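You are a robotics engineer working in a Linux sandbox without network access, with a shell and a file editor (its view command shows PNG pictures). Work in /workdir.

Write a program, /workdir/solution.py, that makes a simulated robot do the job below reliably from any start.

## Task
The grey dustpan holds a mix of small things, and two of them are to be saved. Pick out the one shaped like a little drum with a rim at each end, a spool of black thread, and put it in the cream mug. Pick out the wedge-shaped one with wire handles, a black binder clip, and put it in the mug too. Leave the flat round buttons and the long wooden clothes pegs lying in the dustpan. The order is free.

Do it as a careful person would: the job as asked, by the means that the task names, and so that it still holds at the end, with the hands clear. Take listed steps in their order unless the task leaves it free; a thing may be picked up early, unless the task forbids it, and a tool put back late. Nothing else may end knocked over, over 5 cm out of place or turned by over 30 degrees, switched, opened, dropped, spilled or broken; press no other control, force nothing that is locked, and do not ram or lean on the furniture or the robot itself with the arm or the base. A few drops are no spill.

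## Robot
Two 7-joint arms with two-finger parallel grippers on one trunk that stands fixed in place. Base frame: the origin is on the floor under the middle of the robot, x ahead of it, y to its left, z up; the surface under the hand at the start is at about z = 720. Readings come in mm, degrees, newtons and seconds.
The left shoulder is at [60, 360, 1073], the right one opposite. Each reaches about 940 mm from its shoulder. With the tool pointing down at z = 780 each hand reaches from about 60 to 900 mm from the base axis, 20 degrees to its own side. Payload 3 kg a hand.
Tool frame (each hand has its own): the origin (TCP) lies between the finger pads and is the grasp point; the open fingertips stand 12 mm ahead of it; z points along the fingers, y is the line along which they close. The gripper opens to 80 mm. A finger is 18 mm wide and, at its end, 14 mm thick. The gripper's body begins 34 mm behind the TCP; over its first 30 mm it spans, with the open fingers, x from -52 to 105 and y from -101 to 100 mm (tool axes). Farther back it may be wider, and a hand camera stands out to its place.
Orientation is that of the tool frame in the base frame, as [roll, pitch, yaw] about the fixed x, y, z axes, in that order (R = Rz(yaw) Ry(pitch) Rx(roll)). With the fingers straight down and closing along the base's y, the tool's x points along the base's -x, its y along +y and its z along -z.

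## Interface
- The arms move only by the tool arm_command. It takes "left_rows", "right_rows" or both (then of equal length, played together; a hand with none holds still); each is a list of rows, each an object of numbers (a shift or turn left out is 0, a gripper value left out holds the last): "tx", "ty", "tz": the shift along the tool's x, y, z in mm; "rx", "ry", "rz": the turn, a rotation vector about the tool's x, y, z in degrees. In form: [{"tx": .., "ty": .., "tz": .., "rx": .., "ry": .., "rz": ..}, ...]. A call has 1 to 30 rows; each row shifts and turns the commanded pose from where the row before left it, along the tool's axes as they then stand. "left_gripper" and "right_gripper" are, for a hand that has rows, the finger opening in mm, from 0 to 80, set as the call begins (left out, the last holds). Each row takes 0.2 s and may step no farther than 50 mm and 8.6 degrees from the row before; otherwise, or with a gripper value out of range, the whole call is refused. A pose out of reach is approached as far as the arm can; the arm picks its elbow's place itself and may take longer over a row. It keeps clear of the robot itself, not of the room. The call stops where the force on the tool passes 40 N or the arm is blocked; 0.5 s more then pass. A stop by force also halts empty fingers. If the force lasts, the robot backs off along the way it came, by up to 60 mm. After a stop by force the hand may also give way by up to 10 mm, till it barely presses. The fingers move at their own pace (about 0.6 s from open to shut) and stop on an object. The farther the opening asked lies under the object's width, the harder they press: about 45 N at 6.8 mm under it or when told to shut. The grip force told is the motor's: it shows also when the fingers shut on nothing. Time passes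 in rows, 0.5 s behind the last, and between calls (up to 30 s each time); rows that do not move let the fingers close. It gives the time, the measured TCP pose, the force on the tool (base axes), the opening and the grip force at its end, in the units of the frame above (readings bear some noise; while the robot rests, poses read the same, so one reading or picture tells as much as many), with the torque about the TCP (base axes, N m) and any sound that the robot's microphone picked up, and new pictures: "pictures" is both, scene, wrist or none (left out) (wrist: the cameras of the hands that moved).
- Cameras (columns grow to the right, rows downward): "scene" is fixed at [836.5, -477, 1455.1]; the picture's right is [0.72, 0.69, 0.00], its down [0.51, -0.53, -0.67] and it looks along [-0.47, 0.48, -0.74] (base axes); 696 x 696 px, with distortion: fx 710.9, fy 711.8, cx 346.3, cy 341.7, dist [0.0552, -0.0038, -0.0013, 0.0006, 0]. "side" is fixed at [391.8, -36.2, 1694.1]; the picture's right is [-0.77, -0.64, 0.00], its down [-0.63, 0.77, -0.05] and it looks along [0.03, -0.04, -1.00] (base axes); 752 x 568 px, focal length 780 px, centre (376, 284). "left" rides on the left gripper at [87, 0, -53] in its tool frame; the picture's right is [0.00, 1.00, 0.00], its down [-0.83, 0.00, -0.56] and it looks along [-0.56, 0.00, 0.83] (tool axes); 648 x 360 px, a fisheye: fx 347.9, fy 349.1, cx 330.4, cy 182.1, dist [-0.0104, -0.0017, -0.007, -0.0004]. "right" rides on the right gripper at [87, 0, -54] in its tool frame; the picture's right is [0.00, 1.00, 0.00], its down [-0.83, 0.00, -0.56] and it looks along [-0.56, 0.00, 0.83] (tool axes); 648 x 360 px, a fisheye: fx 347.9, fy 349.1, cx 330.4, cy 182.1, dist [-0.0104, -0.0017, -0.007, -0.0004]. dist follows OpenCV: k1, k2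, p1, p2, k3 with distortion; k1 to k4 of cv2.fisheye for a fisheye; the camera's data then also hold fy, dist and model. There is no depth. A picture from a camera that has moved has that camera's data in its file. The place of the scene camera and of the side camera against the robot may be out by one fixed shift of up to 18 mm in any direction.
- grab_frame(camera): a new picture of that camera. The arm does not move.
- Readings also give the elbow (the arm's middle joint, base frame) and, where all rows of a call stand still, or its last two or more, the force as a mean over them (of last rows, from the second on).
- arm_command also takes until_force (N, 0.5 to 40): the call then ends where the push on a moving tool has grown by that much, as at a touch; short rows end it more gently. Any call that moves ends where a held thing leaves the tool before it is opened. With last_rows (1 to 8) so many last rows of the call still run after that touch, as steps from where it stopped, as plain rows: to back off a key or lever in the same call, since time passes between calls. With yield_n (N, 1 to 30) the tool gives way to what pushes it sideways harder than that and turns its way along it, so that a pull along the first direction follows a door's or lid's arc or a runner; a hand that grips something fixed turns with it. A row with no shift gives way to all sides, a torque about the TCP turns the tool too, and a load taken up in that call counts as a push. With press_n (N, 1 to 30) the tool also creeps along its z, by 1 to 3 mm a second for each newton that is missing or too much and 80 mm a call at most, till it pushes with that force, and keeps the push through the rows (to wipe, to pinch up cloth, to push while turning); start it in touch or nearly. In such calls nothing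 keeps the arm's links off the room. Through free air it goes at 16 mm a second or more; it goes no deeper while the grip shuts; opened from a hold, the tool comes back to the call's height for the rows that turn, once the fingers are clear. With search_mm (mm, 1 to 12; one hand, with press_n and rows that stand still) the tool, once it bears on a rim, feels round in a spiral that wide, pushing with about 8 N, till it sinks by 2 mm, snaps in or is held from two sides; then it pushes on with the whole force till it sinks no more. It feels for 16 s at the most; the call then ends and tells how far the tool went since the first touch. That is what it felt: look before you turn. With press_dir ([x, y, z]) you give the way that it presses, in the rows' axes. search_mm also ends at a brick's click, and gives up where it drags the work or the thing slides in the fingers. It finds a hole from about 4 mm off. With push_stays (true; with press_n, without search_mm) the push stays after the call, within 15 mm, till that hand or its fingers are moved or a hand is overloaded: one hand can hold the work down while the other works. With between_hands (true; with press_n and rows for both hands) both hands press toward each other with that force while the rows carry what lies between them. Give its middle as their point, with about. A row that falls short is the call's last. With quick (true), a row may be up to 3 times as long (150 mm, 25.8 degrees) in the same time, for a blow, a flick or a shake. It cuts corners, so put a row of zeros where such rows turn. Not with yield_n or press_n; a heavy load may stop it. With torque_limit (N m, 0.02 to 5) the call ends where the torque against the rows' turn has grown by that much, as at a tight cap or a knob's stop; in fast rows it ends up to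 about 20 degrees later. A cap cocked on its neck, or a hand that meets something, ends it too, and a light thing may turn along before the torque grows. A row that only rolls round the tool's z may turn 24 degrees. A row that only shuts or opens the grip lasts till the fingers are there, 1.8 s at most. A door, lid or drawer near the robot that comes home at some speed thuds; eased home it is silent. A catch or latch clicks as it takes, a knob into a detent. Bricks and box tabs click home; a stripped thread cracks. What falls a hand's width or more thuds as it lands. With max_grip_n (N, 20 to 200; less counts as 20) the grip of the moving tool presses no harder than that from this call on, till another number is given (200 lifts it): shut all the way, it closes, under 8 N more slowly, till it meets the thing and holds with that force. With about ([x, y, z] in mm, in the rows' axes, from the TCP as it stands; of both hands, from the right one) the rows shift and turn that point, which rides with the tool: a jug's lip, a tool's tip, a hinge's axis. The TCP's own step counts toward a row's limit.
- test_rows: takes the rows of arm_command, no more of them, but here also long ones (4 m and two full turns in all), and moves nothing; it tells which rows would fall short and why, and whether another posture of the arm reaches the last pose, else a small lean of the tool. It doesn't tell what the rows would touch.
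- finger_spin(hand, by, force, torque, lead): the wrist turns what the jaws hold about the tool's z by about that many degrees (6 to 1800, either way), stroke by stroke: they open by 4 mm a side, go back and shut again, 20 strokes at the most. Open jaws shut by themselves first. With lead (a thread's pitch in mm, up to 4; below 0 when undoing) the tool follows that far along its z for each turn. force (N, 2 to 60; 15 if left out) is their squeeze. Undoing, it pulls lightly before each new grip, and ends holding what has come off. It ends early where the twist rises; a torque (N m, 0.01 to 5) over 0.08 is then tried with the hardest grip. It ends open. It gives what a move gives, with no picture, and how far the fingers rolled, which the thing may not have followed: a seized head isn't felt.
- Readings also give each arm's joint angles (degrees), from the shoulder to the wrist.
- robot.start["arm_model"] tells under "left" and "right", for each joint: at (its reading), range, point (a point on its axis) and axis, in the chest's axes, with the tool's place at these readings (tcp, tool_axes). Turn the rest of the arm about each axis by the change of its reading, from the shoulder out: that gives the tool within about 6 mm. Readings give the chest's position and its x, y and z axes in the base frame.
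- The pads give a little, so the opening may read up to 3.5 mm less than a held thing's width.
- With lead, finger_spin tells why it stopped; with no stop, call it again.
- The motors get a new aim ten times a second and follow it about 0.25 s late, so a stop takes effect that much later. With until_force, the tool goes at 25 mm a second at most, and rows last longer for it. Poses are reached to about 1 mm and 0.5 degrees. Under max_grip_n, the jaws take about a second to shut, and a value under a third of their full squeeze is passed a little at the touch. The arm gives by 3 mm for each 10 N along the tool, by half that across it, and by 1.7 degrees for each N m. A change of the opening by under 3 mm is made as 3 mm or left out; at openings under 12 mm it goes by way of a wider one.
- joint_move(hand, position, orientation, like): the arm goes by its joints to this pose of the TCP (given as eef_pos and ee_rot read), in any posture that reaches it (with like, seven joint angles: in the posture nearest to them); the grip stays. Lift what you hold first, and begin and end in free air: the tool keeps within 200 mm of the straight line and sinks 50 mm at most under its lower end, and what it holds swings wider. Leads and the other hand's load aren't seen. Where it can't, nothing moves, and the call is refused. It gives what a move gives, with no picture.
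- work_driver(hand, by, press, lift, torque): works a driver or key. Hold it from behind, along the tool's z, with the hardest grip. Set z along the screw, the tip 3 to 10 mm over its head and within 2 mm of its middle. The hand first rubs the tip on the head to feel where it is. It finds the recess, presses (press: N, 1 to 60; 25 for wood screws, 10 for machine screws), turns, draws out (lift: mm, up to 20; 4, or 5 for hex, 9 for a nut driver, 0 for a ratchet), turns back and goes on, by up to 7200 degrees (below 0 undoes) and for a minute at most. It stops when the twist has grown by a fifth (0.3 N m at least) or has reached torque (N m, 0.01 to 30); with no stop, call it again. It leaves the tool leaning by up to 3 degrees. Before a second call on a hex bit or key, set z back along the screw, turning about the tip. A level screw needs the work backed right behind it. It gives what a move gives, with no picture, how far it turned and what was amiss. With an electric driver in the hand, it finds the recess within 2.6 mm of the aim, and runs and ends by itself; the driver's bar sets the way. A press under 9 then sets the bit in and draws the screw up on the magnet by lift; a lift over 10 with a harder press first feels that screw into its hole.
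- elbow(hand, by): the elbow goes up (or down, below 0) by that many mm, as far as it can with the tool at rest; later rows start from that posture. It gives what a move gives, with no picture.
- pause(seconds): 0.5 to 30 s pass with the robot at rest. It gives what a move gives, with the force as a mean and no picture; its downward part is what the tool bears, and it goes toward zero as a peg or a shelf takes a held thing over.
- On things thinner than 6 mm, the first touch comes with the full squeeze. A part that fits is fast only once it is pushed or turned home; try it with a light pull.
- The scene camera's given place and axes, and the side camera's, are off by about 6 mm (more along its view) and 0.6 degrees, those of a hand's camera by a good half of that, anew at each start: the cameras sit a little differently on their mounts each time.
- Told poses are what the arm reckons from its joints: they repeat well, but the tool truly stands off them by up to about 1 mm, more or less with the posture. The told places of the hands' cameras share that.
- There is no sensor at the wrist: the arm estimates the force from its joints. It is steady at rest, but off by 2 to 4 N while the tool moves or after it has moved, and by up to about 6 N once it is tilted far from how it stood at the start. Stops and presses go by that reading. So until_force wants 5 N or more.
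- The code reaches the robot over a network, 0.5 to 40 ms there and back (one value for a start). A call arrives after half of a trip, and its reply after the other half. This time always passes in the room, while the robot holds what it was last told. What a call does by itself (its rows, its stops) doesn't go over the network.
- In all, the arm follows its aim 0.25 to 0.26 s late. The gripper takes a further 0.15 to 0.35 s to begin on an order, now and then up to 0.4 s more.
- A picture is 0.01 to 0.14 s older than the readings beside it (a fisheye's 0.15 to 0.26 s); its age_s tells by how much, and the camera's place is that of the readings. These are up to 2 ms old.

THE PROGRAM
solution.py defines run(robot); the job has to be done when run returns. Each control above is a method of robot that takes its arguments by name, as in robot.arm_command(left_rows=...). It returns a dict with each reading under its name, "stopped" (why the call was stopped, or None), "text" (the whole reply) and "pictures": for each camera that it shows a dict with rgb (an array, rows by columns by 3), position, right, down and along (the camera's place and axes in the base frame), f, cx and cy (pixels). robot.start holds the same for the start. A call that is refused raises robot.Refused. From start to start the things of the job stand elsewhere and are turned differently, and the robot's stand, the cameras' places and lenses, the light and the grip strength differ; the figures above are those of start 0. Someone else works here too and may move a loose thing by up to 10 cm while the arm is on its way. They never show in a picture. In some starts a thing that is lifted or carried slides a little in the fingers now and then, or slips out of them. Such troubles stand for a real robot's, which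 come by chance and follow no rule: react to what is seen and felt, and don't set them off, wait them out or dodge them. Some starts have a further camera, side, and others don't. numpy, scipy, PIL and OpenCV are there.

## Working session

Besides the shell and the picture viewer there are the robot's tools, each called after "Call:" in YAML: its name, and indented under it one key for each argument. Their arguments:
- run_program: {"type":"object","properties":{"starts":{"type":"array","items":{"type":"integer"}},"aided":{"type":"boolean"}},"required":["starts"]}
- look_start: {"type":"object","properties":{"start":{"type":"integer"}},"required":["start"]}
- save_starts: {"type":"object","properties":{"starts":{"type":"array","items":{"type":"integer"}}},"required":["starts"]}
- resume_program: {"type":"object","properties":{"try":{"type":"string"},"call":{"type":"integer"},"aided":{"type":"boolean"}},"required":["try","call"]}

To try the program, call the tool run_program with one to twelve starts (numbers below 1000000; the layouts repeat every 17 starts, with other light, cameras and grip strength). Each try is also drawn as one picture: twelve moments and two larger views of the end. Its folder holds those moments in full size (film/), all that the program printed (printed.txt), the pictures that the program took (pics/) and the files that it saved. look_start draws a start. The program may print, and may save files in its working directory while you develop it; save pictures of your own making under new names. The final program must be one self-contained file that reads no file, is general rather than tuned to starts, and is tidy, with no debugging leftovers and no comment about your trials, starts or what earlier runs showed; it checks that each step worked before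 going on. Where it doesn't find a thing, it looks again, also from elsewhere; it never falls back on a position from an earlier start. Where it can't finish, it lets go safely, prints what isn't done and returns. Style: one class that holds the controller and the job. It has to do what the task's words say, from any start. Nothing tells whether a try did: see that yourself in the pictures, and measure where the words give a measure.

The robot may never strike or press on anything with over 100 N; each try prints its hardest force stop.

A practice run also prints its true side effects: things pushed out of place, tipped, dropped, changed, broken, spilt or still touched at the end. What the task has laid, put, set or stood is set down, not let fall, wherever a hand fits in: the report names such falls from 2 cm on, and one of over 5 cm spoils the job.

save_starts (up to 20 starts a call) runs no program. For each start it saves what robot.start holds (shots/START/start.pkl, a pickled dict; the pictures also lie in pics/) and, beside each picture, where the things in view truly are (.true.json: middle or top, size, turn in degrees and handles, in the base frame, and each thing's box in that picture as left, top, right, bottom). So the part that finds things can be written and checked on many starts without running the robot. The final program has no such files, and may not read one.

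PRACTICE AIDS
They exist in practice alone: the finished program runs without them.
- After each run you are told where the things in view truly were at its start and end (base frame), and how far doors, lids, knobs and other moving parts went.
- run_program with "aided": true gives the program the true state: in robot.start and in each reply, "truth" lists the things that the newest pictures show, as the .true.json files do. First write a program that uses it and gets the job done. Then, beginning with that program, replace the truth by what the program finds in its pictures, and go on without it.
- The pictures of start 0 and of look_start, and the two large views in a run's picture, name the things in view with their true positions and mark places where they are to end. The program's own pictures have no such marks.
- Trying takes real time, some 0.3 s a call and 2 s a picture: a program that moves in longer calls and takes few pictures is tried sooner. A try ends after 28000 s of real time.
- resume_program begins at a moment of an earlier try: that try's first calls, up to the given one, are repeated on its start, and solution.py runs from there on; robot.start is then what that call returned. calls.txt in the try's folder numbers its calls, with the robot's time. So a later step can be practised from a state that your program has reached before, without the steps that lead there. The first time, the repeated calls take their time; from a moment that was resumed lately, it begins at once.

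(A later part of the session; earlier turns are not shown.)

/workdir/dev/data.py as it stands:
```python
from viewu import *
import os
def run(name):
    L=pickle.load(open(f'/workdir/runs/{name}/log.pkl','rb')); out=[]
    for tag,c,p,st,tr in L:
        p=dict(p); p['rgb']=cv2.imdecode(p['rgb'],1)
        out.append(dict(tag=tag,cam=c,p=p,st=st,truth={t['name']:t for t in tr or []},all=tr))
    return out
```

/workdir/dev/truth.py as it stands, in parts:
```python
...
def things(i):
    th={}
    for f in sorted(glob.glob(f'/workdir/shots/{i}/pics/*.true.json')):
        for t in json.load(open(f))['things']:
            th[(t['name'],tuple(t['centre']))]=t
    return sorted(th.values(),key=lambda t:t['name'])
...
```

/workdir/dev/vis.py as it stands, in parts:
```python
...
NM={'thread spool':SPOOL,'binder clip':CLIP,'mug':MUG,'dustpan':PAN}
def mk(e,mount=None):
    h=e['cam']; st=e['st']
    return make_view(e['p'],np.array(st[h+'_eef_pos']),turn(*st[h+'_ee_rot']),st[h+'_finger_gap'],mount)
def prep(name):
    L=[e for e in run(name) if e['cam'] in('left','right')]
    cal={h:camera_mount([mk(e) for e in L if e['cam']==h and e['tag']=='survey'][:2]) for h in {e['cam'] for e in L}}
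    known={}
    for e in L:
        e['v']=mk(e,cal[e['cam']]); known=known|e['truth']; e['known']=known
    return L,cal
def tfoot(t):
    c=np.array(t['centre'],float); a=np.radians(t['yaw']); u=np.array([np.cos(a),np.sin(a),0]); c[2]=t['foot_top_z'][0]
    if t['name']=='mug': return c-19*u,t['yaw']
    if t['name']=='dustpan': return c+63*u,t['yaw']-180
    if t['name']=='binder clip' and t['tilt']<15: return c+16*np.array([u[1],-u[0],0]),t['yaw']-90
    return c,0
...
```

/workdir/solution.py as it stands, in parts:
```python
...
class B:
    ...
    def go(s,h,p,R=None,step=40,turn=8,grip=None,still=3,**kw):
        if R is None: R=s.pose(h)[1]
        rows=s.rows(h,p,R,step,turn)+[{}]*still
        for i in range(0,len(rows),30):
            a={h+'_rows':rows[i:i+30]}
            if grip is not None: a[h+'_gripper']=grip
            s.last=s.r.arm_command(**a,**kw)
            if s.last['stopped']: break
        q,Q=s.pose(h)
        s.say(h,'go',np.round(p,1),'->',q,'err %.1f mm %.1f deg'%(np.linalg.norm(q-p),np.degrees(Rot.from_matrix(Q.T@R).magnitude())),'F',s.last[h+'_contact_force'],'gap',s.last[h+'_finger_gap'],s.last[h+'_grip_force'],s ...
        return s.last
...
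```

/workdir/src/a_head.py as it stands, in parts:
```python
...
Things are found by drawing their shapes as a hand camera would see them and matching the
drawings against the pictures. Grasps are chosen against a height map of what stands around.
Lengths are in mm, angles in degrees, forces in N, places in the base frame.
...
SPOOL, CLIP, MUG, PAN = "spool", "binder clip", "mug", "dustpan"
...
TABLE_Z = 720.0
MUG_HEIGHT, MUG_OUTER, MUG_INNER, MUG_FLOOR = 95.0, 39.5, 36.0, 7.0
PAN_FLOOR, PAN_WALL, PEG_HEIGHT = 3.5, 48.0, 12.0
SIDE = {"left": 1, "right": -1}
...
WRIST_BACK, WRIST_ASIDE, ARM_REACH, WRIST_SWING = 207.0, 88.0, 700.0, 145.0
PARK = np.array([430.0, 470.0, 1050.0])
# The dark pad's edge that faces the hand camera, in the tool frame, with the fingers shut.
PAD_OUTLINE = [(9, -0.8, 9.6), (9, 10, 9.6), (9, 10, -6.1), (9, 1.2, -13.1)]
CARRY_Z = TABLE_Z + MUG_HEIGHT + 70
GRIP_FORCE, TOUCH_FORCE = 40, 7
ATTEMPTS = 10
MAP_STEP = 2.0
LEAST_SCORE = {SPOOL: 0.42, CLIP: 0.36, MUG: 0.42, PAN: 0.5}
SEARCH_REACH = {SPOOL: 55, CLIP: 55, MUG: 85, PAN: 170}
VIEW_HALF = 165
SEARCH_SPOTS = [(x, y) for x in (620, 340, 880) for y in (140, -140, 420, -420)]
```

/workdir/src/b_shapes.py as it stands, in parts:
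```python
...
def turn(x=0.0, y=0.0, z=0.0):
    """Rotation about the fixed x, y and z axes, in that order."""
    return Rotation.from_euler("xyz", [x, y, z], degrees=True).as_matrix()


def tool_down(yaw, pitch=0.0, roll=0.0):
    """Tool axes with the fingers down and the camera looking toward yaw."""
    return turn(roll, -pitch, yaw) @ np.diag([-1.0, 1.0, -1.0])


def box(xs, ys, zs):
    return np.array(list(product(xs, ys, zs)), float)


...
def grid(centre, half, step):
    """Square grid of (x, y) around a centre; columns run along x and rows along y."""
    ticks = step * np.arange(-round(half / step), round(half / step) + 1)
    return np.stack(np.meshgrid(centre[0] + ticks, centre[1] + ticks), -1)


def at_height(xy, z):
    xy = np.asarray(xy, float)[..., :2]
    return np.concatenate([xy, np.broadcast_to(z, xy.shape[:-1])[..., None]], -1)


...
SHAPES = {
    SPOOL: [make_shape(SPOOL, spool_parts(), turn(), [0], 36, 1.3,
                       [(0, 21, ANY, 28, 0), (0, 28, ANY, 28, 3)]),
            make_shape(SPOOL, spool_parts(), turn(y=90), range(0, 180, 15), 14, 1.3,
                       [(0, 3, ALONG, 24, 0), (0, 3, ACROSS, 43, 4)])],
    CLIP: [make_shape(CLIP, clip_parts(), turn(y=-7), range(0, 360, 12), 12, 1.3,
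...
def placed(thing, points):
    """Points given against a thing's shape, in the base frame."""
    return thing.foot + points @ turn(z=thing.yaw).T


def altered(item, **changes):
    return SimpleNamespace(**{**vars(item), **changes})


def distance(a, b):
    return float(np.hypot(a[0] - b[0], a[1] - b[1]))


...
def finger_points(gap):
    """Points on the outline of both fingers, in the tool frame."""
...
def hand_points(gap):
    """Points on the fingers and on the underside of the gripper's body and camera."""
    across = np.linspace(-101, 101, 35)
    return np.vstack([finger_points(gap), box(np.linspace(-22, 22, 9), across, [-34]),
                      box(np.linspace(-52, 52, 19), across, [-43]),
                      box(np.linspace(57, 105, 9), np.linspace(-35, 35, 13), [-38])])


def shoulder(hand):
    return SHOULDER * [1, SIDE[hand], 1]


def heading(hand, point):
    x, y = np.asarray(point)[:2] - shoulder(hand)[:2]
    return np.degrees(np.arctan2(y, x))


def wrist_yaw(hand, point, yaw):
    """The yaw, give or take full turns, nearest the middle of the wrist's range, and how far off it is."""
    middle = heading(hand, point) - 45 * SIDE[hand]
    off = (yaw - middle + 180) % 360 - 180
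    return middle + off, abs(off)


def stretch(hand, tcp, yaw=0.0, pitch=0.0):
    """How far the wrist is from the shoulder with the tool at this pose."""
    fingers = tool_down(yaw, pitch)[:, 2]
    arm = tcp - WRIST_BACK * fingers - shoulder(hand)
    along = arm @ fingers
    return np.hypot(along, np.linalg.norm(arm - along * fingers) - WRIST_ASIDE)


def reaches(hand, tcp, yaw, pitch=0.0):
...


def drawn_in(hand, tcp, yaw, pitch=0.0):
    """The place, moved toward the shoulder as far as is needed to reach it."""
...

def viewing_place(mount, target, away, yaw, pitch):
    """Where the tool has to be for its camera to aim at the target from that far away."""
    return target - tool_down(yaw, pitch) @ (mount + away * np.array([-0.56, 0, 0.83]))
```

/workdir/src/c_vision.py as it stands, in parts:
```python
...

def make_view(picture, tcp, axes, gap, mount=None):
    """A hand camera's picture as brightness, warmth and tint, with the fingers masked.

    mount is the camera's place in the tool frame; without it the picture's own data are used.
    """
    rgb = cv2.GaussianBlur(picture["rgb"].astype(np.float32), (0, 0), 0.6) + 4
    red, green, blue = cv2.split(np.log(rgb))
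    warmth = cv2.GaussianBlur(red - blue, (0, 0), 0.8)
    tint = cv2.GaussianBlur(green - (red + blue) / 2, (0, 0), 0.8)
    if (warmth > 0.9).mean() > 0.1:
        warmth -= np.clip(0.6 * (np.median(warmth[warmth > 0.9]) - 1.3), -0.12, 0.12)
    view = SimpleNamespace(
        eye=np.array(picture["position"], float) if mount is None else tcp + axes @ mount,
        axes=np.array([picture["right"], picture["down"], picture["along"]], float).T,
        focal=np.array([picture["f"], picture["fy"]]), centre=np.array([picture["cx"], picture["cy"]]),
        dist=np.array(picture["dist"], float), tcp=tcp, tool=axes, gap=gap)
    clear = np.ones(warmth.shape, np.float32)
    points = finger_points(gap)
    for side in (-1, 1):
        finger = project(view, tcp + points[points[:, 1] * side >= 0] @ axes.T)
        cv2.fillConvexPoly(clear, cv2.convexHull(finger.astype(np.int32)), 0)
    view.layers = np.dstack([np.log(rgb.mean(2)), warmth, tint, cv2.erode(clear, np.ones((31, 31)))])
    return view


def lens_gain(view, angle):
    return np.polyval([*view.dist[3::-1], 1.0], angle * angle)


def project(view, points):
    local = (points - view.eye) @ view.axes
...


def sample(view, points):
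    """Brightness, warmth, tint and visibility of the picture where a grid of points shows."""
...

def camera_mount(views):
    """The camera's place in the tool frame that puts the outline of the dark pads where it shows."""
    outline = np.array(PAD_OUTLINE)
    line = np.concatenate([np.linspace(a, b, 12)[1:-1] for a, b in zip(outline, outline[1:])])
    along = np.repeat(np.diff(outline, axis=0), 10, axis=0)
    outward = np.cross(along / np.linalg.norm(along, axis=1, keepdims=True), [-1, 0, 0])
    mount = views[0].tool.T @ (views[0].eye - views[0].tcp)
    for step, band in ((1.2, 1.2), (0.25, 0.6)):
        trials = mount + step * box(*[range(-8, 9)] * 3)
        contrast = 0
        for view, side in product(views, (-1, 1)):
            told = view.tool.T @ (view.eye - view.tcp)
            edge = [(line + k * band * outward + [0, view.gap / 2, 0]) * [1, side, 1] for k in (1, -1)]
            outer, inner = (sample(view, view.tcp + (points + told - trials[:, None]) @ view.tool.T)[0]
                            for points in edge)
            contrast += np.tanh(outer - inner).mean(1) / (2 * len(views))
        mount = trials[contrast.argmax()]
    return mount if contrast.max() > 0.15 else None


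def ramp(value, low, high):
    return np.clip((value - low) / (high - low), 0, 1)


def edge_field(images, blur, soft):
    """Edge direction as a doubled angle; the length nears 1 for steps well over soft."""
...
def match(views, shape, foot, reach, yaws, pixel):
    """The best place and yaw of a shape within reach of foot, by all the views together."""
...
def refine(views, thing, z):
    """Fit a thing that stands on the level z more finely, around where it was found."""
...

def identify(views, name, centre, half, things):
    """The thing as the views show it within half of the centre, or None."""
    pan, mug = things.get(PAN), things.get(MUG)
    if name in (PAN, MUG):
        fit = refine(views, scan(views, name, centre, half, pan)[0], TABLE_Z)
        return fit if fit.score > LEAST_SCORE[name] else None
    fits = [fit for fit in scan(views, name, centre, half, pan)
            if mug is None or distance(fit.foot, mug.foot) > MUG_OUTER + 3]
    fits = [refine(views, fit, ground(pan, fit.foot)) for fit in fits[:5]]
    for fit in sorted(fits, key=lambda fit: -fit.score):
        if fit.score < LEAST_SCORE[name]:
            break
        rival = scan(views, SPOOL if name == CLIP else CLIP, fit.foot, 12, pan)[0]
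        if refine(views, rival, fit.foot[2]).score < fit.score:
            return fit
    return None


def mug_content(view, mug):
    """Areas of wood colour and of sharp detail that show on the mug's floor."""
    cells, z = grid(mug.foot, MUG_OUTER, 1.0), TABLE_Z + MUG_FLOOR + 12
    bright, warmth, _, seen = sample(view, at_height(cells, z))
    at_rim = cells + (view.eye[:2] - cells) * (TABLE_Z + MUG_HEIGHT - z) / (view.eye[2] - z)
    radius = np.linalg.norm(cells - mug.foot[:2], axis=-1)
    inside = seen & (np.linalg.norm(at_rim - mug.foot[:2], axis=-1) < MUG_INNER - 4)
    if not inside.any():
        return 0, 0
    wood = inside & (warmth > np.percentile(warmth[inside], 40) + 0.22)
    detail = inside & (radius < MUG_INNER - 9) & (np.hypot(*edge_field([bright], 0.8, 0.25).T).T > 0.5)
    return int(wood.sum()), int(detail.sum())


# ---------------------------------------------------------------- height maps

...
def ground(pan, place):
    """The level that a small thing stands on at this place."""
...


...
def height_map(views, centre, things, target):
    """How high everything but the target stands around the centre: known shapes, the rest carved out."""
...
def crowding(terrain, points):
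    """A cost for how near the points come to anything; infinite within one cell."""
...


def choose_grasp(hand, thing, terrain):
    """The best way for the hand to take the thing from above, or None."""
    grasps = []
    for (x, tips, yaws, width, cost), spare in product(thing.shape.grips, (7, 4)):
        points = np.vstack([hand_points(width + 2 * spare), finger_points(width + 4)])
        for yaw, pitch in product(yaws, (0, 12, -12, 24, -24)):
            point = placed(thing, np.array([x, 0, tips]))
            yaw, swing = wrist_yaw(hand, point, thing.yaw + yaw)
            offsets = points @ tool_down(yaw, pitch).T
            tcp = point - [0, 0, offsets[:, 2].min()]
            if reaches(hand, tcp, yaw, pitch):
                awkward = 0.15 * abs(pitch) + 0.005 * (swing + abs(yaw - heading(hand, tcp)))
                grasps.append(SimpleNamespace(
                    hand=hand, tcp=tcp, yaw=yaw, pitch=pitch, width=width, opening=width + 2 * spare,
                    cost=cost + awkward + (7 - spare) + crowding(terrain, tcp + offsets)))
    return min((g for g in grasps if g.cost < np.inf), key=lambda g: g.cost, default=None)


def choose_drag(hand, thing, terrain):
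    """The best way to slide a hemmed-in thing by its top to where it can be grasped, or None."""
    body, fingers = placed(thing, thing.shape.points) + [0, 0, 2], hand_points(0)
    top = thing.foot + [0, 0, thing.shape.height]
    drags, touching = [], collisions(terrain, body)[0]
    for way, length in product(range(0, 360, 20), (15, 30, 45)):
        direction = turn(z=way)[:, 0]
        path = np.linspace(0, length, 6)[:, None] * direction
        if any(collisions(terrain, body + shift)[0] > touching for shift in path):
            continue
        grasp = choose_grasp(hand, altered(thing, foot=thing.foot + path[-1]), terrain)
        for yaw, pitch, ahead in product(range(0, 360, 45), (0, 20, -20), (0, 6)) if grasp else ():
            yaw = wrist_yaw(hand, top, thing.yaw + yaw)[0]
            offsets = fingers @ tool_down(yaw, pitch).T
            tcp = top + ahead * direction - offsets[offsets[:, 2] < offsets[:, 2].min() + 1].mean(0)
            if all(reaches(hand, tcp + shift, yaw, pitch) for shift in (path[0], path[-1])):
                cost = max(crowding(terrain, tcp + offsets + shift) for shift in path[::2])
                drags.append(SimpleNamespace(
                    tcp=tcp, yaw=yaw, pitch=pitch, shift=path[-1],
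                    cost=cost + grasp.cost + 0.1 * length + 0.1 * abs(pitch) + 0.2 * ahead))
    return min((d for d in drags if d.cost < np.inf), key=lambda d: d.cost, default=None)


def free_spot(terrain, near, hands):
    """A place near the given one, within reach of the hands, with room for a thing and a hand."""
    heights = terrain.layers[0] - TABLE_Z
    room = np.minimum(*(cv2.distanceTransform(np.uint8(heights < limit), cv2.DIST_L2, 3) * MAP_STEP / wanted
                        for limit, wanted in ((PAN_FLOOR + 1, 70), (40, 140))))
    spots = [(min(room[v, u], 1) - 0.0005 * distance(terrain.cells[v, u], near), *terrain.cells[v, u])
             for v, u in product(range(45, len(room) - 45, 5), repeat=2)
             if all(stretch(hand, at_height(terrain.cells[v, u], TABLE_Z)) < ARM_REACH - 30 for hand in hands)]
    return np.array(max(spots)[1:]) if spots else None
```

```bash
cd /workdir && cat > src/d_job.py <<'E'
# ---------------------------------------------------------------- the job

class Job:
    """Drives the robot and does the job. A step that doesn't work out raises RuntimeError."""

    def __init__(self, robot):
        self.robot, self.state = robot, robot.start
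        self.mounts = {}        # each hand camera's place in its tool frame
        self.things = {}        # what stands on the table or in the dustpan, by name
        self.held = None        # the grasp that holds a thing
        self.last_place = None  # where the thing being worked on was last seen or let go
        self.failed = []        # grasps that didn't work

    def run(self):
        undone = [CLIP, SPOOL]
        try:
            self.survey()
            for name in (CLIP, SPOOL):
                if self.save(name):
                    undone.remove(name)
                self.free_hands()
        except (RuntimeError, self.robot.Refused) as why:
            print(f"Stopping: {why}.")
            self.free_hands()
        for hand in SIDE:
            self.park(hand)
        for name in undone:
            print(f"Not done: the {name} has not been seen in the mug.")
        if not undone:
            print("The spool and the binder clip are in the mug.")

    def save(self, name):
        """Get one thing into the mug, starting over from what is seen after each setback."""
        self.last_place = self.things[PAN].foot
        for _ in range(ATTEMPTS):
            try:
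                if not self.held and name not in self.things:
                    if distance(self.last_place, self.things[MUG].foot) < 150 and self.in_mug(name):
                        return True
                    if not self.search(name, self.last_place):
                        return self.in_mug(name)
                if not self.held:
                    self.pick(name)
                if self.held:
                    self.deliver()
            except RuntimeError as why:
                print(f"Trying again: {why}.")
        return False

    # ------------------------------------------------------------ picking and placing

    def pick(self, name):
        """Take the thing, or slide it free if there is no room for the fingers."""
        thing = self.things.pop(name)
        self.last_place = thing.foot
        mouth = self.things[MUG].foot + [0, 0, MUG_HEIGHT]
        hands = sorted(SIDE, key=lambda hand: (stretch(hand, thing.foot) > ARM_REACH + 20,
                                               max(stretch(hand, thing.foot), stretch(hand, mouth))))
        views = self.close_views(hands[0], thing.foot)
        thing = identify(views, name, thing.foot, 25, self.things)
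        if not thing:
            raise RuntimeError(f"the {name} isn't where it was")
        terrain = height_map(views, thing.foot, {**self.things, name: thing}, name)
        grasps = [choose_grasp(hand, thing, terrain, self.failed) for hand in hands]
        grasps = [(grasp.cost + 6 * rank, grasp) for rank, grasp in enumerate(grasps) if grasp]
        if grasps:
            self.grasp(min(grasps, key=lambda ranked: ranked[0])[1], thing)
        else:
            self.drag(self.hand_for(thing.foot), thing, terrain)

    def approach(self, plan, thing, opening):
        """Come down to just over a planned pose; tell by how much the thing shows off its place there."""
        self.travel(plan.hand, at_height(plan.tcp, CARRY_Z), plan.yaw, plan.pitch, opening)
        if self.lower(plan.hand, plan.tcp + [0, 0, 45], plan.yaw, plan.pitch) > 4:
            self.failed.append(plan)
            raise RuntimeError(f"something is in the way to the {thing.shape.name}")
        seen = confirm(self.look(plan.hand), thing)
        if not seen:
            raise RuntimeError(f"the {thing.shape.name} has moved")
        return seen.foot - thing.foot

    def grasp(self, grasp, thing):
        hand, name = grasp.hand, thing.shape.name
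        tcp = grasp.tcp + self.approach(grasp, thing, grasp.opening) / 2
        if self.lower(hand, tcp, grasp.yaw, grasp.pitch) > 6:
            self.failed.append(grasp)
            raise RuntimeError(f"the fingers met something beside the {name}")
        self.command(hand, [{}] * 8, 0, max_grip_n=GRIP_FORCE)
        if abs(self.gap(hand) + 1 - grasp.width) > 4:
            self.failed.append(grasp)
            self.command(hand, [{}] * 6, grasp.opening)
            raise RuntimeError(f"the fingers missed the {name}")
        axes = tool_down(grasp.yaw, grasp.pitch)
        self.held = altered(grasp, name=name, foot=(thing.foot - grasp.tcp) @ axes,
                            points=(placed(thing, thing.shape.points) - grasp.tcp) @ axes)
        self.rise(hand)

    def drag(self, hand, thing, terrain):
        name, drag = thing.shape.name, choose_drag(hand, thing, terrain)
        if not drag:
            raise RuntimeError(f"there is no room for the fingers at the {name}")
        self.approach(drag, thing, 0)
        free = self.move(hand, drag.tcp - [0, 0, 7], step=5, until_force=5)
        if free or self.pose(hand)[0][2] > drag.tcp[2] + 6:
            raise RuntimeError(f"the top of the {name} wasn't felt")
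        self.move(hand, self.pose(hand)[0] + drag.shift, step=4, press_n=3)
        self.rise(hand)

    def deliver(self):
        """Let the held thing go in the mug's mouth, or set it down for the other hand."""
        hand, name = self.held.hand, self.held.name
        release = choose_release(self.held, self.things[MUG])
        if not release:
            self.set_down()
            return
        self.travel(hand, at_height(release.tcp, CARRY_Z), release.yaw, release.pitch)
        tcp = release.tcp + self.follow_mug(self.look(hand))
        short = self.lower(hand, tcp, release.yaw, release.pitch)
        if np.linalg.norm(self.follow_mug(self.look(hand))) > 4 or short > 35:
            raise RuntimeError(f"the {name} isn't in the mug's mouth")
        self.let_go(hand)

    def set_down(self):
        """Put the held thing on a free spot that both hands reach."""
        held = self.held
        middle = np.array([500.0, 0.0])
        spot = free_spot(height_map(self.overview(held.hand, middle), middle, self.things, None), middle)
        if spot is None:
            raise RuntimeError(f"there is no free spot for the {held.name}")
        yaw = heading(held.hand, spot)
        tcp = at_height(spot, ground(self.things[PAN], spot)) - tool_down(yaw, held.pitch) @ held.foot
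        self.travel(held.hand, at_height(tcp, CARRY_Z), yaw, held.pitch)
        if self.lower(held.hand, tcp, yaw, held.pitch) > 25:
            raise RuntimeError(f"something is under the {held.name}")
        self.let_go(held.hand)

    def let_go(self, hand):
        self.held, self.last_place = None, self.pose(hand)[0]
        gap = self.gap(hand)
        for wider in (7, 14):
            self.command(hand, [{}] * 6, gap + wider)
            if self.gap(hand) > gap + 4:
                break
        self.rise(hand)

    def free_hands(self):
        """Set down what is still held: on a free spot, or else gently on whatever is under it."""
        try:
            if self.held:
                self.set_down()
        except (RuntimeError, self.robot.Refused):
            if self.held:
                hand, self.held = self.held.hand, None
                self.lower(hand, at_height(self.pose(hand)[0], TABLE_Z))
                self.let_go(hand)

    # ------------------------------------------------------------ finding

    def survey(self):
        for spot in SEARCH_SPOTS:
            self.inspect(spot, [name for name in SHAPES if name not in self.things])
            if PAN in self.things and MUG in self.things:
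                return
        raise RuntimeError("the dustpan or the mug is nowhere to be seen")

    def inspect(self, spot, wanted):
        """Look at a spot for the wanted things and for changes in the others; tell what shows."""
        views, shown = self.overview(self.hand_for(spot), spot), []
        for name in (PAN, MUG, SPOOL, CLIP):
            known, thing = self.things.get(name), None
            if name in wanted:
                thing = identify(views, name, spot, VIEW_HALF, self.things)
            elif known and distance(known.foot, spot) < VIEW_HALF + 40:
                thing = identify(views, name, known.foot, 110, self.things)
            if thing:
                self.things[name] = thing
                shown.append(name)
        return shown

    def search(self, name, near):
        """Look for a thing near a place and then all over the table."""
        spots = [near, *sorted(SEARCH_SPOTS, key=lambda spot: distance(spot, near))]
        return any(name in self.inspect(spot, [name]) for spot in spots)

    def follow_mug(self, view):
        """Check that the mug still stands where it was; tell by how little it shows off that place."""
        known = self.things[MUG]
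        seen = confirm(view, known)
        if not seen:
            raise RuntimeError("the mug has moved" if self.search(MUG, known.foot) else "the mug is lost")
        self.things[MUG] = seen
        return seen.foot - known.foot

    def in_mug(self, name):
        """Look down into the mug, from a second side if need be, for the thing."""
        for swings in ((0, -45, -90, 45, 90), (-90, -135, 90, 45)):
            mouth = self.things[MUG].foot + [0, 0, MUG_HEIGHT]
            hand = self.hand_for(mouth)
            self.aim(hand, mouth, 175, swings, (-33, -28, -22, -15, -8, 0))
            view = self.look(hand)
            self.follow_mug(view)
            if shows_in_mug(view, self.things[MUG], name):
                return True
        return False

    def hand_for(self, spot):
        return self.held.hand if self.held else min(SIDE, key=lambda hand: distance(shoulder(hand), spot))

    def look(self, hand):
        """A new view from the hand's camera, whose mount is found from the first one that allows it."""
        picture = self.robot.grab_frame(camera=hand)["pictures"][hand]
        load = self.held.points if self.held else None
        view = make_view(picture, *self.pose(hand), self.gap(hand), load)
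        if self.mounts.get(hand) is None and view.gap > 45:
            self.mounts[hand] = camera_mount(view)
        if self.mounts.get(hand) is not None:
            view.eye = view.tcp + view.tool @ self.mounts[hand]
        return view

    def aim(self, hand, target, away, swings, pitches):
        """Aim the hand's camera at the target, in the first of these attitudes that is in reach."""
        for pitch, swing in product(pitches, swings):
            yaw = heading(hand, target) + swing * SIDE[hand]
            tcp = target - tool_down(yaw, pitch) @ (CAMERA_PLACE + away * CAMERA_AIM)
            if reaches(hand, tcp, yaw, pitch):
                break
        self.travel(hand, drawn_in(hand, tcp, yaw, pitch), yaw, pitch)

    def overview(self, hand, spot):
        """Two slanting views of the table around the spot."""
        views = []
        for swing in (45, -45):
            self.aim(hand, at_height(spot, TABLE_Z), 340, [swing], (-14, -7, 0))
            views.append(self.look(hand))
        return views

    def close_views(self, hand, spot):
        """Three views of the spot from around it, with the hand upright above it."""
        views = []
        for swing in (-90, 90, 0):
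            yaw = heading(hand, spot) + swing * SIDE[hand]
            self.travel(hand, drawn_in(hand, at_height(spot, CARRY_Z), yaw), yaw)
            views.append(self.look(hand))
        return views

    # ------------------------------------------------------------ moving

    def pose(self, hand):
        return np.array(self.state[f"{hand}_eef_pos"], float), turn(*self.state[f"{hand}_ee_rot"])

    def gap(self, hand):
        return self.state[f"{hand}_finger_gap"]

    def command(self, hand, rows, opening=None, **options):
        """Play rows on one arm, and notice when a held thing is lost."""
        if opening is not None:
            options[f"{hand}_gripper"] = float(opening)
        self.state = self.robot.arm_command(**{f"{hand}_rows": rows}, **options)
        stopped = self.state["stopped"]
        if self.held and stopped:
            self.state = self.robot.pause(seconds=1)
        if self.held and self.gap(self.held.hand) < 4:
            held, self.held = self.held, None
            self.last_place = self.pose(held.hand)[0]
            raise RuntimeError(f"the {held.name} slipped out of the fingers")
        return not stopped

    def move(self, hand, tcp, yaw=None, pitch=0.0, step=40.0, **options):
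        """Go straight to a pose, or to a place without turning; tell whether the way was free."""
        place, axes = self.pose(hand)
        first = attitude(hand, place, axes)
        last = first if yaw is None else np.array([wrist_yaw(hand, tcp, yaw)[0], pitch, 0.0])
        count = int(max(np.linalg.norm(tcp - place) / step, np.abs(last - first).sum() / 8)) + 1
        shift, rows = (tcp - place) / count, []
        for angles in np.linspace(first, last, count + 1)[1:]:
            twist = Rotation.from_matrix(axes.T @ tool_down(*angles)).as_rotvec(degrees=True)
            rows.append(dict(zip(ROW_KEYS, map(float, [*(shift @ axes), *twist]))))
            axes = tool_down(*angles)
        rows += [{}] * 3
        return all(self.command(hand, rows[start:start + 30], **options) for start in range(0, len(rows), 30))

    def lower(self, hand, tcp, yaw=None, pitch=0.0):
        """Come down gently and ease off at a touch; tell how far short the touch came."""
        free = self.move(hand, tcp, yaw, pitch, step=5, until_force=TOUCH_FORCE)
        reached = self.pose(hand)[0]
        if not free:
            self.move(hand, reached + [0, 0, 2])
        return np.linalg.norm(reached - tcp)

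    def rise(self, hand):
        tcp = self.pose(hand)[0]
        if tcp[2] < CARRY_Z - 3:
            self.move(hand, at_height(tcp, CARRY_Z), step=20)

    def park(self, hand):
        place = PARK * [1, SIDE[hand], 1]
        if np.linalg.norm(self.pose(hand)[0] - place) > 20:
            self.rise(hand)
            self.move(hand, place, 0.0)

    def travel(self, hand, tcp, yaw, pitch=0.0, opening=80):
        """Go to a pose by a way above everything, with the other hand out of the way."""
        self.park("left" if hand == "right" else "right")
        self.rise(hand)
        if not self.move(hand, tcp, yaw, pitch, step=30 if self.held else 45,
                         opening=None if self.held else opening):
            raise RuntimeError(f"the {hand} arm was stopped on its way")


def run(robot):
    Job(robot).run()
E
python3 - <<'E'
import re
def sub(f,a,b,n=1):
    s=open(f).read(); assert s.count(a)>=1,(f,a); open(f,'w').write(s.replace(a,b))
A,B,C='src/a_head.py','src/b_shapes.py','src/c_vision.py'
sub(A,"PARK = np","ROW_KEYS = (\"tx\", \"ty\", \"tz\", \"rx\", \"ry\", \"rz\")\nCAMERA_PLACE, CAMERA_AIM = np.array([87.0, 0.0, -53.0]), np.array([-0.56, 0.0, 0.83])\nPARK = np")
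sub(A,"ATTEMPTS = 10","ATTEMPTS = 14")
s=open(B).read(); i=s.index('def viewing_place'); s=s[:i]+'''def attitude(hand, tcp, axes):
    """The yaw, pitch and roll of these tool axes, as tool_down takes them."""
    roll, pitch, yaw = Rotation.from_matrix(axes @ tool_down(0)).as_euler("xyz", degrees=True)
    return np.array([wrist_yaw(hand, tcp, yaw)[0], -pitch, roll])
'''; open(B,'w').write(s)
s=open(C).read()
a=s.index('def make_view'); b=s.index('def lens_gain')
s=s[:a]+'''def make_view(picture, tcp, axes, gap, load=None):
    """A hand camera's picture as brightness, warmth and tint, with the fingers and their load masked."""
    rgb = cv2.GaussianBlur(picture["rgb"].astype(np.float32), (0, 0), 0.6) + 4
    red, green, blue = cv2.split(np.log(rgb))
    warmth = cv2.GaussianBlur(red - blue, (0, 0), 0.8)
    tint = cv2.GaussianBlur(green - (red + blue) / 2, (0, 0), 0.8)
    if (warmth > 0.9).mean() > 0.1:
        warmth -= np.clip(0.6 * (np.median(warmth[warmth > 0.9]) - 1.3), -0.12, 0.12)
    view = SimpleNamespace(
        eye=np.array(picture["position"], float),
        axes=np.array([picture["right"], picture["down"], picture["along"]], float).T,
        focal=np.array([picture["f"], picture["fy"]]), centre=np.array([picture["cx"], picture["cy"]]),
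        dist=np.array(picture["dist"], float), tcp=tcp, tool=axes, gap=gap)
    clear, fingers = np.ones(warmth.shape, np.float32), finger_points(gap)
    for points in (fingers[fingers[:, 1] >= 0], fingers[fingers[:, 1] <= 0], load):
        if points is not None:
            cv2.fillConvexPoly(clear, cv2.convexHull(np.int32(project(view, tcp + points @ axes.T))), 0)
    view.layers = np.dstack([np.log(rgb.mean(2)), warmth, tint, cv2.erode(clear, np.ones((31, 31)))])
    return view


'''+s[b:]
a=s.index('def camera_mount'); b=s.index('def ramp')
s=s[:a]+'''def camera_mount(view):
    """The camera's place in the tool frame that puts the edges of the dark pads where they show."""
    outline = np.array(PAD_OUTLINE) + [0, view.gap / 2, 0]
    line = np.concatenate([np.linspace(a, b, 12)[1:-1] for a, b in zip(outline, outline[1:])])
    along = np.repeat(np.diff(outline, axis=0), 10, axis=0)
    outward = np.cross(along / np.linalg.norm(along, axis=1, keepdims=True), [-1, 0, 0])
    mount = told = (view.eye - view.tcp) @ view.tool
    for step, band in ((1.2, 1.2), (0.25, 0.6)):
        trials = mount + step * box(*[range(-8, 9)] * 3)
        contrast = 0
        for side, out in product((-1, 1), repeat=2):
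            points = (line + out * band * outward) * [1, side, 1] + told - trials[:, None]
            contrast = contrast + out * sample(view, view.tcp + points @ view.tool.T)[0].mean(1) / 2
        mount = trials[contrast.argmax()]
    return mount if contrast.max() > 0.3 else None


'''+s[b:]
a=s.index('def mug_content'); b=s.index('# ---------------------------------------------------------------- height maps')
s=s[:a]+'''def confirm(view, thing):
    """The thing, fitted anew, if the view shows it still at its place; else None."""
    shape = thing.shape
    near = match([view], shape, thing.foot, 16, [thing.yaw], shape.pixel)
    seen = refine([view], near, thing.foot[2])
    return seen if seen.score > STILL_THERE and distance(seen.foot, thing.foot) < 8 else None


def mug_content(view, mug):
    """Areas of wood colour and of sharp detail that show on the mug's floor."""
    cells, z = grid(mug.foot, MUG_OUTER, 1.0), TABLE_Z + MUG_FLOOR + 12
    bright, warmth, _, seen = sample(view, at_height(cells, z))
    at_rim = cells + (view.eye[:2] - cells) * (TABLE_Z + MUG_HEIGHT - z) / (view.eye[2] - z)
    radius = np.linalg.norm(cells - mug.foot[:2], axis=-1)
    inside = seen & (np.linalg.norm(at_rim - mug.foot[:2], axis=-1) < MUG_INNER - 4)
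    if not inside.any():
        return 0, 0
    wood = inside & (warmth > np.percentile(warmth[inside], 40) + 0.22)
    detail = inside & (radius < MUG_INNER - 9) & (np.hypot(*edge_field([bright], 0.8, 0.25).T).T > 0.5)
    return int(wood.sum()), int(detail.sum())


def shows_in_mug(view, mug, name):
    wood, detail = mug_content(view, mug)
    return wood > 40 if name == SPOOL else detail > 40


'''+s[b:]
s=s.replace('''def choose_grasp(hand, thing, terrain):
    """The best way for the hand to take the thing from above, or None."""''','''def choose_grasp(hand, thing, terrain, failed=()):
    """The best way for the hand to take the thing from above, unlike those that failed, or None."""''')
s=s.replace('''                grasps.append(SimpleNamespace(
                    hand=hand, tcp=tcp, yaw=yaw, pitch=pitch, width=width, opening=width + 2 * spare,
                    cost=cost + awkward + (7 - spare) + crowding(terrain, tcp + offsets)))''','''                tried = sum(distance(g.tcp, tcp) < 12 and abs((g.yaw - yaw + 90) % 180 - 90) < 25 for g in failed)
                grasps.append(SimpleNamespace(
                    hand=hand, tcp=tcp, yaw=yaw, pitch=pitch, width=width, opening=width + 2 * spare,
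                    cost=cost + awkward + (7 - spare) + 8 * tried + crowding(terrain, tcp + offsets)))''')
s=s.replace("                    tcp=tcp, yaw=yaw, pitch=pitch, shift=path[-1],","                    hand=hand, tcp=tcp, yaw=yaw, pitch=pitch, shift=path[-1],")
a=s.index('def free_spot')
s=s[:a]+'''def choose_release(held, mug):
    """The lowest pose with the held thing in the middle of the mug's mouth, or None if out of reach."""
    other = "left" if held.hand == "right" else "right"
    rim = mug.foot + [0, 0, MUG_HEIGHT]
    nearest = stretch(held.hand, rim) <= stretch(other, rim)
    yaw = heading(held.hand, rim)
    for pitch in (0, 8, 16, 24, 32) if nearest else (0, 8, 16):
        axes = tool_down(yaw, pitch)
        body = held.points @ axes.T
        middle = 0.8 * np.array(cv2.minEnclosingCircle(np.float32(body[:, :2]))[0]) + 0.2 * body[:, :2].mean(0)
        points = np.vstack([body, hand_points(held.width + 6) @ axes.T]) - [*middle, 0]
        over_rim = np.hypot(*points[:, :2].T) > MUG_INNER - 2
        tcp = rim + [*-middle, 3 - points[over_rim, 2].min()]
        if reaches(held.hand, tcp, yaw, pitch):
            return SimpleNamespace(tcp=tcp, yaw=yaw, pitch=pitch)
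    return None


def free_spot(terrain, near):
    """A place near the given one that both hands reach, with room for a thing and a hand; or None."""
    heights = terrain.layers[0] - TABLE_Z
    room = np.minimum(*(cv2.distanceTransform(np.uint8(heights < limit), cv2.DIST_L2, 3) * MAP_STEP / wanted
                        for limit, wanted in ((PAN_FLOOR + 1, 70), (40, 140))))
    spots = [(min(room[v, u], 1) - 0.0005 * distance(terrain.cells[v, u], near), *terrain.cells[v, u])
             for v, u in product(range(45, len(room) - 45, 5), repeat=2)
             if room[v, u] > 0.6
             and all(stretch(hand, at_height(terrain.cells[v, u], TABLE_Z)) < ARM_REACH - 30 for hand in SIDE)]
    return np.array(max(spots)[1:]) if spots else None
'''
open(C,'w').write(s)
sub(A,"SEARCH_REACH =","STILL_THERE = 0.27\nSEARCH_REACH =")
E
cat > dev/log_job.py <<'E'


# ================= dev only
import pickle, time
_log=[]; _txt=open('log.txt','w'); _job=[None]
def say(*a): print('%.1f'%_job[0].state['time'],*a,file=_txt,flush=True)
def _fmt(t):
    if t is None: return 'None'
    k=[id(x) for x in SHAPES[t.shape.name]].index(id(t.shape))
    return '%s%d %s yaw %.0f score %.2f'%(t.shape.name,k,np.round(t.foot,1),t.yaw,t.score)
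def _wrap(name,show):
    f=globals()[name]
    def g(*a,**k):
        t=time.process_time(); r=f(*a,**k); say(' ',name,show(a,r),'(%.1fs)'%(time.process_time()-t)); return r
    globals()[name]=g
_ns=lambda r: None if r is None else {k:(np.round(v,1).tolist() if not isinstance(v,str) else v) for k,v in vars(r).items()}
_wrap('identify',lambda a,r:'%s views %s half %d -> %s'%(a[1],[v.n for v in a[0]],a[3],_fmt(r)))
_wrap('confirm',lambda a,r:'view %d %s -> %s'%(a[0].n,_fmt(a[1]),_fmt(r)))
_wrap('mug_content',lambda a,r:'view %d %s'%(a[0].n,r))
_wrap('camera_mount',lambda a,r:r)
_wrap('choose_release',lambda a,r:_ns(r))
_wrap('choose_drag',lambda a,r:_ns(r))
_wrap('free_spot',lambda a,r:r)
class LogJob(Job):
    def __init__(s,robot):
        super().__init__(robot); _job[0]=s
        grab=robot.grab_frame
        class R:
            def __getattr__(_,k): return getattr(robot,k)
            def grab_frame(_,camera):
                s.reply=grab(camera=camera); return s.reply
        s.robot=R()
    def look(s,hand):
        v=super().look(hand); v.n=len(_log)
        import inspect as I
        tag=I.stack()[1].function
        p=dict(s.reply['pictures'][hand]); p['rgb']=cv2.imencode('.png',p['rgb'])[1]
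        st={k:x for k,x in s.state.items() if k not in('pictures','text','arm_model','truth')}
        st['load']=s.held.points if s.held else None; st['mount']=s.mounts.get(hand)
        st['things']={n:([id(x) for x in SHAPES[n]].index(id(t.shape)),t.foot,t.yaw) for n,t in s.things.items()}
        _log.append((tag,hand,p,st,s.reply.get('truth'))); return v
    def move(s,hand,tcp,yaw=None,pitch=0.0,step=40.0,**o):
        r=super().move(hand,tcp,yaw,pitch,step,**o); q,Q=s.pose(hand)
        ang=0 if yaw is None else np.degrees(Rotation.from_matrix(Q.T@tool_down(yaw,pitch)).magnitude())
        e=np.linalg.norm(q-tcp)
        say(hand,'move',np.round(tcp,1),None if yaw is None else round(yaw),pitch,'err %.1f %.1f'%(e,ang),'gap',s.gap(hand),'F',s.state[hand+'_contact_force'],'' if r else 'STOP',('OFF' if r and (e>3 or ang>2) else ''))
        return r
    def grasp(s,g,t):
        say('GRASP',_ns(g)); return super().grasp(g,t)
    def run(s):
        try: super().run()
        finally:
            pickle.dump(_log,open('log.pkl','wb')); print('time %.0f pictures %d cpu %.0f'%(s.state['time'],len(_log),time.process_time()))
def run(robot): LogJob(robot).run()
E
cat > dev/build.sh <<'E'
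#!/bin/bash
cd /workdir; python3 - "$@" <<'P'
import sys
parts=[open(f'src/{f}.py').read().strip('\n') for f in ('a_head','b_shapes','c_vision','d_job')]
open('solution.py','w').write('\n\n\n'.join(parts)+'\n'+''.join(open(f'dev/{f}.py').read() for f in sys.argv[1:]))
P
python3 -m py_compile solution.py && wc -l solution.py
E
chmod +x dev/build.sh; dev/build.sh log_job
cd dev && python3 - <<'E'
v=open('vis.py').read()
a=v.index('def mk'); b=v.index('def tfoot')
v=v[:a]+'''def mk(e,mount=None):
    h=e['cam']; st=e['st']
    v=make_view(e['p'],np.array(st[h+'_eef_pos']),turn(*st[h+'_ee_rot']),st[h+'_finger_gap'],st.get('load'))
    if mount is not None: v.eye=v.tcp+v.tool@mount
    return v
def things_of(e): return {n:SimpleNamespace(shape=SHAPES[n][k],foot=f,yaw=y,score=1) for n,(k,f,y) in e['st']['things'].items()}
def prep(name):
    L=[e for e in run(name) if e['cam'] in('left','right')]
    cal={h:camera_mount([mk(e) for e in L if e['cam']==h][0]) for h in {e['cam'] for e in L}}
    known={}
    for e in L:
        e['v']=mk(e,cal[e['cam']]); known=known|e['truth']; e['known']=known
    return L,cal
'''+v[b:]
open('vis.py','w').write(v)
E
cat > t6.py <<'E'
from vis import *
for s in (1,4,6):
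    L,cal=prep(f'005_start{s}'); print(cal)
    V=[e['v'] for e in L if e['cam']=='left' and e['tag']=='survey'][1:3]; W=[e['v'] for e in L if e['cam']=='right' and e['tag']=='survey'][1:3]
    T={}
    for n,VV,c in ((PAN,V,(620,140)),(MUG,V,(620,140)),(SPOOL,V,(620,140)),(CLIP,V,(620,140)),(MUG,W,(620,-140))):
        t0=time.time(); t=identify(VV,n,c,VIEW_HALF,T); print(n,t and (t.foot,round(t.yaw),round(t.score,2)),round(time.time()-t0,1))
        if t: T[n]=t
    V=[e['v'] for e in L if e['tag'].startswith('look binder')][:2]
    t0=time.time(); ter=height_map(V,T[CLIP].foot,T,CLIP); print('map',time.time()-t0)
    for n in (CLIP,):
      for h in SIDE:
        t0=time.time(); print(choose_grasp(h,T[n],ter),time.time()-t0)
    t0=time.time(); print(choose_drag('left',T[CLIP],ter),time.time()-t0)
    cv2.imwrite(f'h{s}.png',cv2.resize(cv2.applyColorMap(np.uint8(np.sqrt(ter.layers[0]-720)*25),cv2.COLORMAP_TURBO),None,fx=2,fy=2,interpolation=0))
cv2.imwrite('m.png',np.hstack([cv2.imread(f'h{s}.png') for s in (1,4,6)]))
E
python3 t6.py
```

```text
959 solution.py
{'left': array([ 84.13,   1.26, -56.48]), 'right': array([ 89.91,  -1.47, -57.07])}
dustpan (array([592.3 , 101.34, 720.  ]), -1, 0.79) 2.0
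mug None 1.7
spool (array([588.83,  60.88, 723.5 ]), 0, 0.75) 2.5
binder clip (array([664.11, 141.01, 723.5 ]), 1, 0.61) 9.9
mug (array([ 629.46, -156.87,  720.  ]), 208, 0.74) 1.4
map 0.022510290145874023
namespace(hand='left', tcp=array([665.11, 141.02, 738.  ]), yaw=np.float64(0.9746031844988465), pitch=0, width=32, opening=46, cost=np.float64(0.43368646220246576)) 0.01749563217163086
namespace(hand='right', tcp=array([665.11, 141.02, 739.61]), yaw=np.float64(0.9746031844988465), pitch=12, width=32, opening=46, cost=np.float64(2.4114961261505936)) 0.012729644775390625
namespace(hand='left', tcp=array([664.11, 141.01, 752.48]), yaw=np.float64(0.9746031844988465), pitch=0, shift=array([ 2.6 , 14.77,  0.  ]), cost=np.float64(1.9204791821811282)) 0.8697245121002197
{'left': array([ 84.76,  -2.67, -55.42]), 'right': array([ 87.27,   0.65, -56.34])}
dustpan (array([541.18, 150.28, 720.  ]), 0, 0.76) 2.0
mug None 1.4
spool (array([537.85, 109.36, 723.5 ]), 0, 0.67) 2.8
binder clip (array([612.43, 188.54, 723.5 ]), -1, 0.43) 11.1
mug (array([ 749.25, -116.3 ,  720.  ]), 4, 0.65) 1.5
map 0.020652294158935547
namespace(hand='left', tcp=array([613.43, 188.52, 738.  ]), yaw=np.float64(-0.7427105046808649), pitch=0, width=32, opening=46, cost=np.float64(0.3897245132018267)) 0.015801668167114258
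namespace(hand='right', tcp=array([613.43, 188.52, 739.61]), yaw=np.float64(-0.742710504680872), pitch=12, width=32, opening=46, cost=np.float64(2.479876414867706)) 0.011820793151855469
namespace(hand='left', tcp=array([612.43, 188.54, 752.48]), yaw=np.float64(-0.7427105046808862), pitch=0, shift=array([ 2.6 , 14.77,  0.  ]), cost=np.float64(1.8749636671999041)) 0.815814733505249
{'left': array([ 90.22,   1.15, -58.92]), 'right': array([ 85.61,  -3.22, -55.6 ])}
dustpan (array([541.77, 100.02, 720.  ]), 0, 0.79) 2.0
mug None 1.7
spool (array([538.92,  59.43, 723.5 ]), 0, 0.69) 3.2
binder clip (array([614.22, 140.08, 723.5 ]), 1, 0.5) 10.4
mug (array([ 581.45, -213.79,  720.  ]), 3, 0.73) 1.7
map 0.025408506393432617
namespace(hand='left', tcp=array([615.22, 140.09, 738.  ]), yaw=np.float64(0.6200963943265378), pitch=0, width=32, opening=46, cost=np.float64(0.44727571226157237)) 0.019028663635253906
namespace(hand='right', tcp=array([615.22, 140.09, 738.  ]), yaw=np.float64(0.6200963943265378), pitch=0, width=32, opening=46, cost=np.float64(0.6388947518955513)) 0.015466928482055664
namespace(hand='left', tcp=array([614.22, 140.08, 752.48]), yaw=np.float64(0.6200963943265378), pitch=0, shift=array([ 2.6 , 14.77,  0.  ]), cost=np.float64(1.9331098257004822)) 0.9216511249542236
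```

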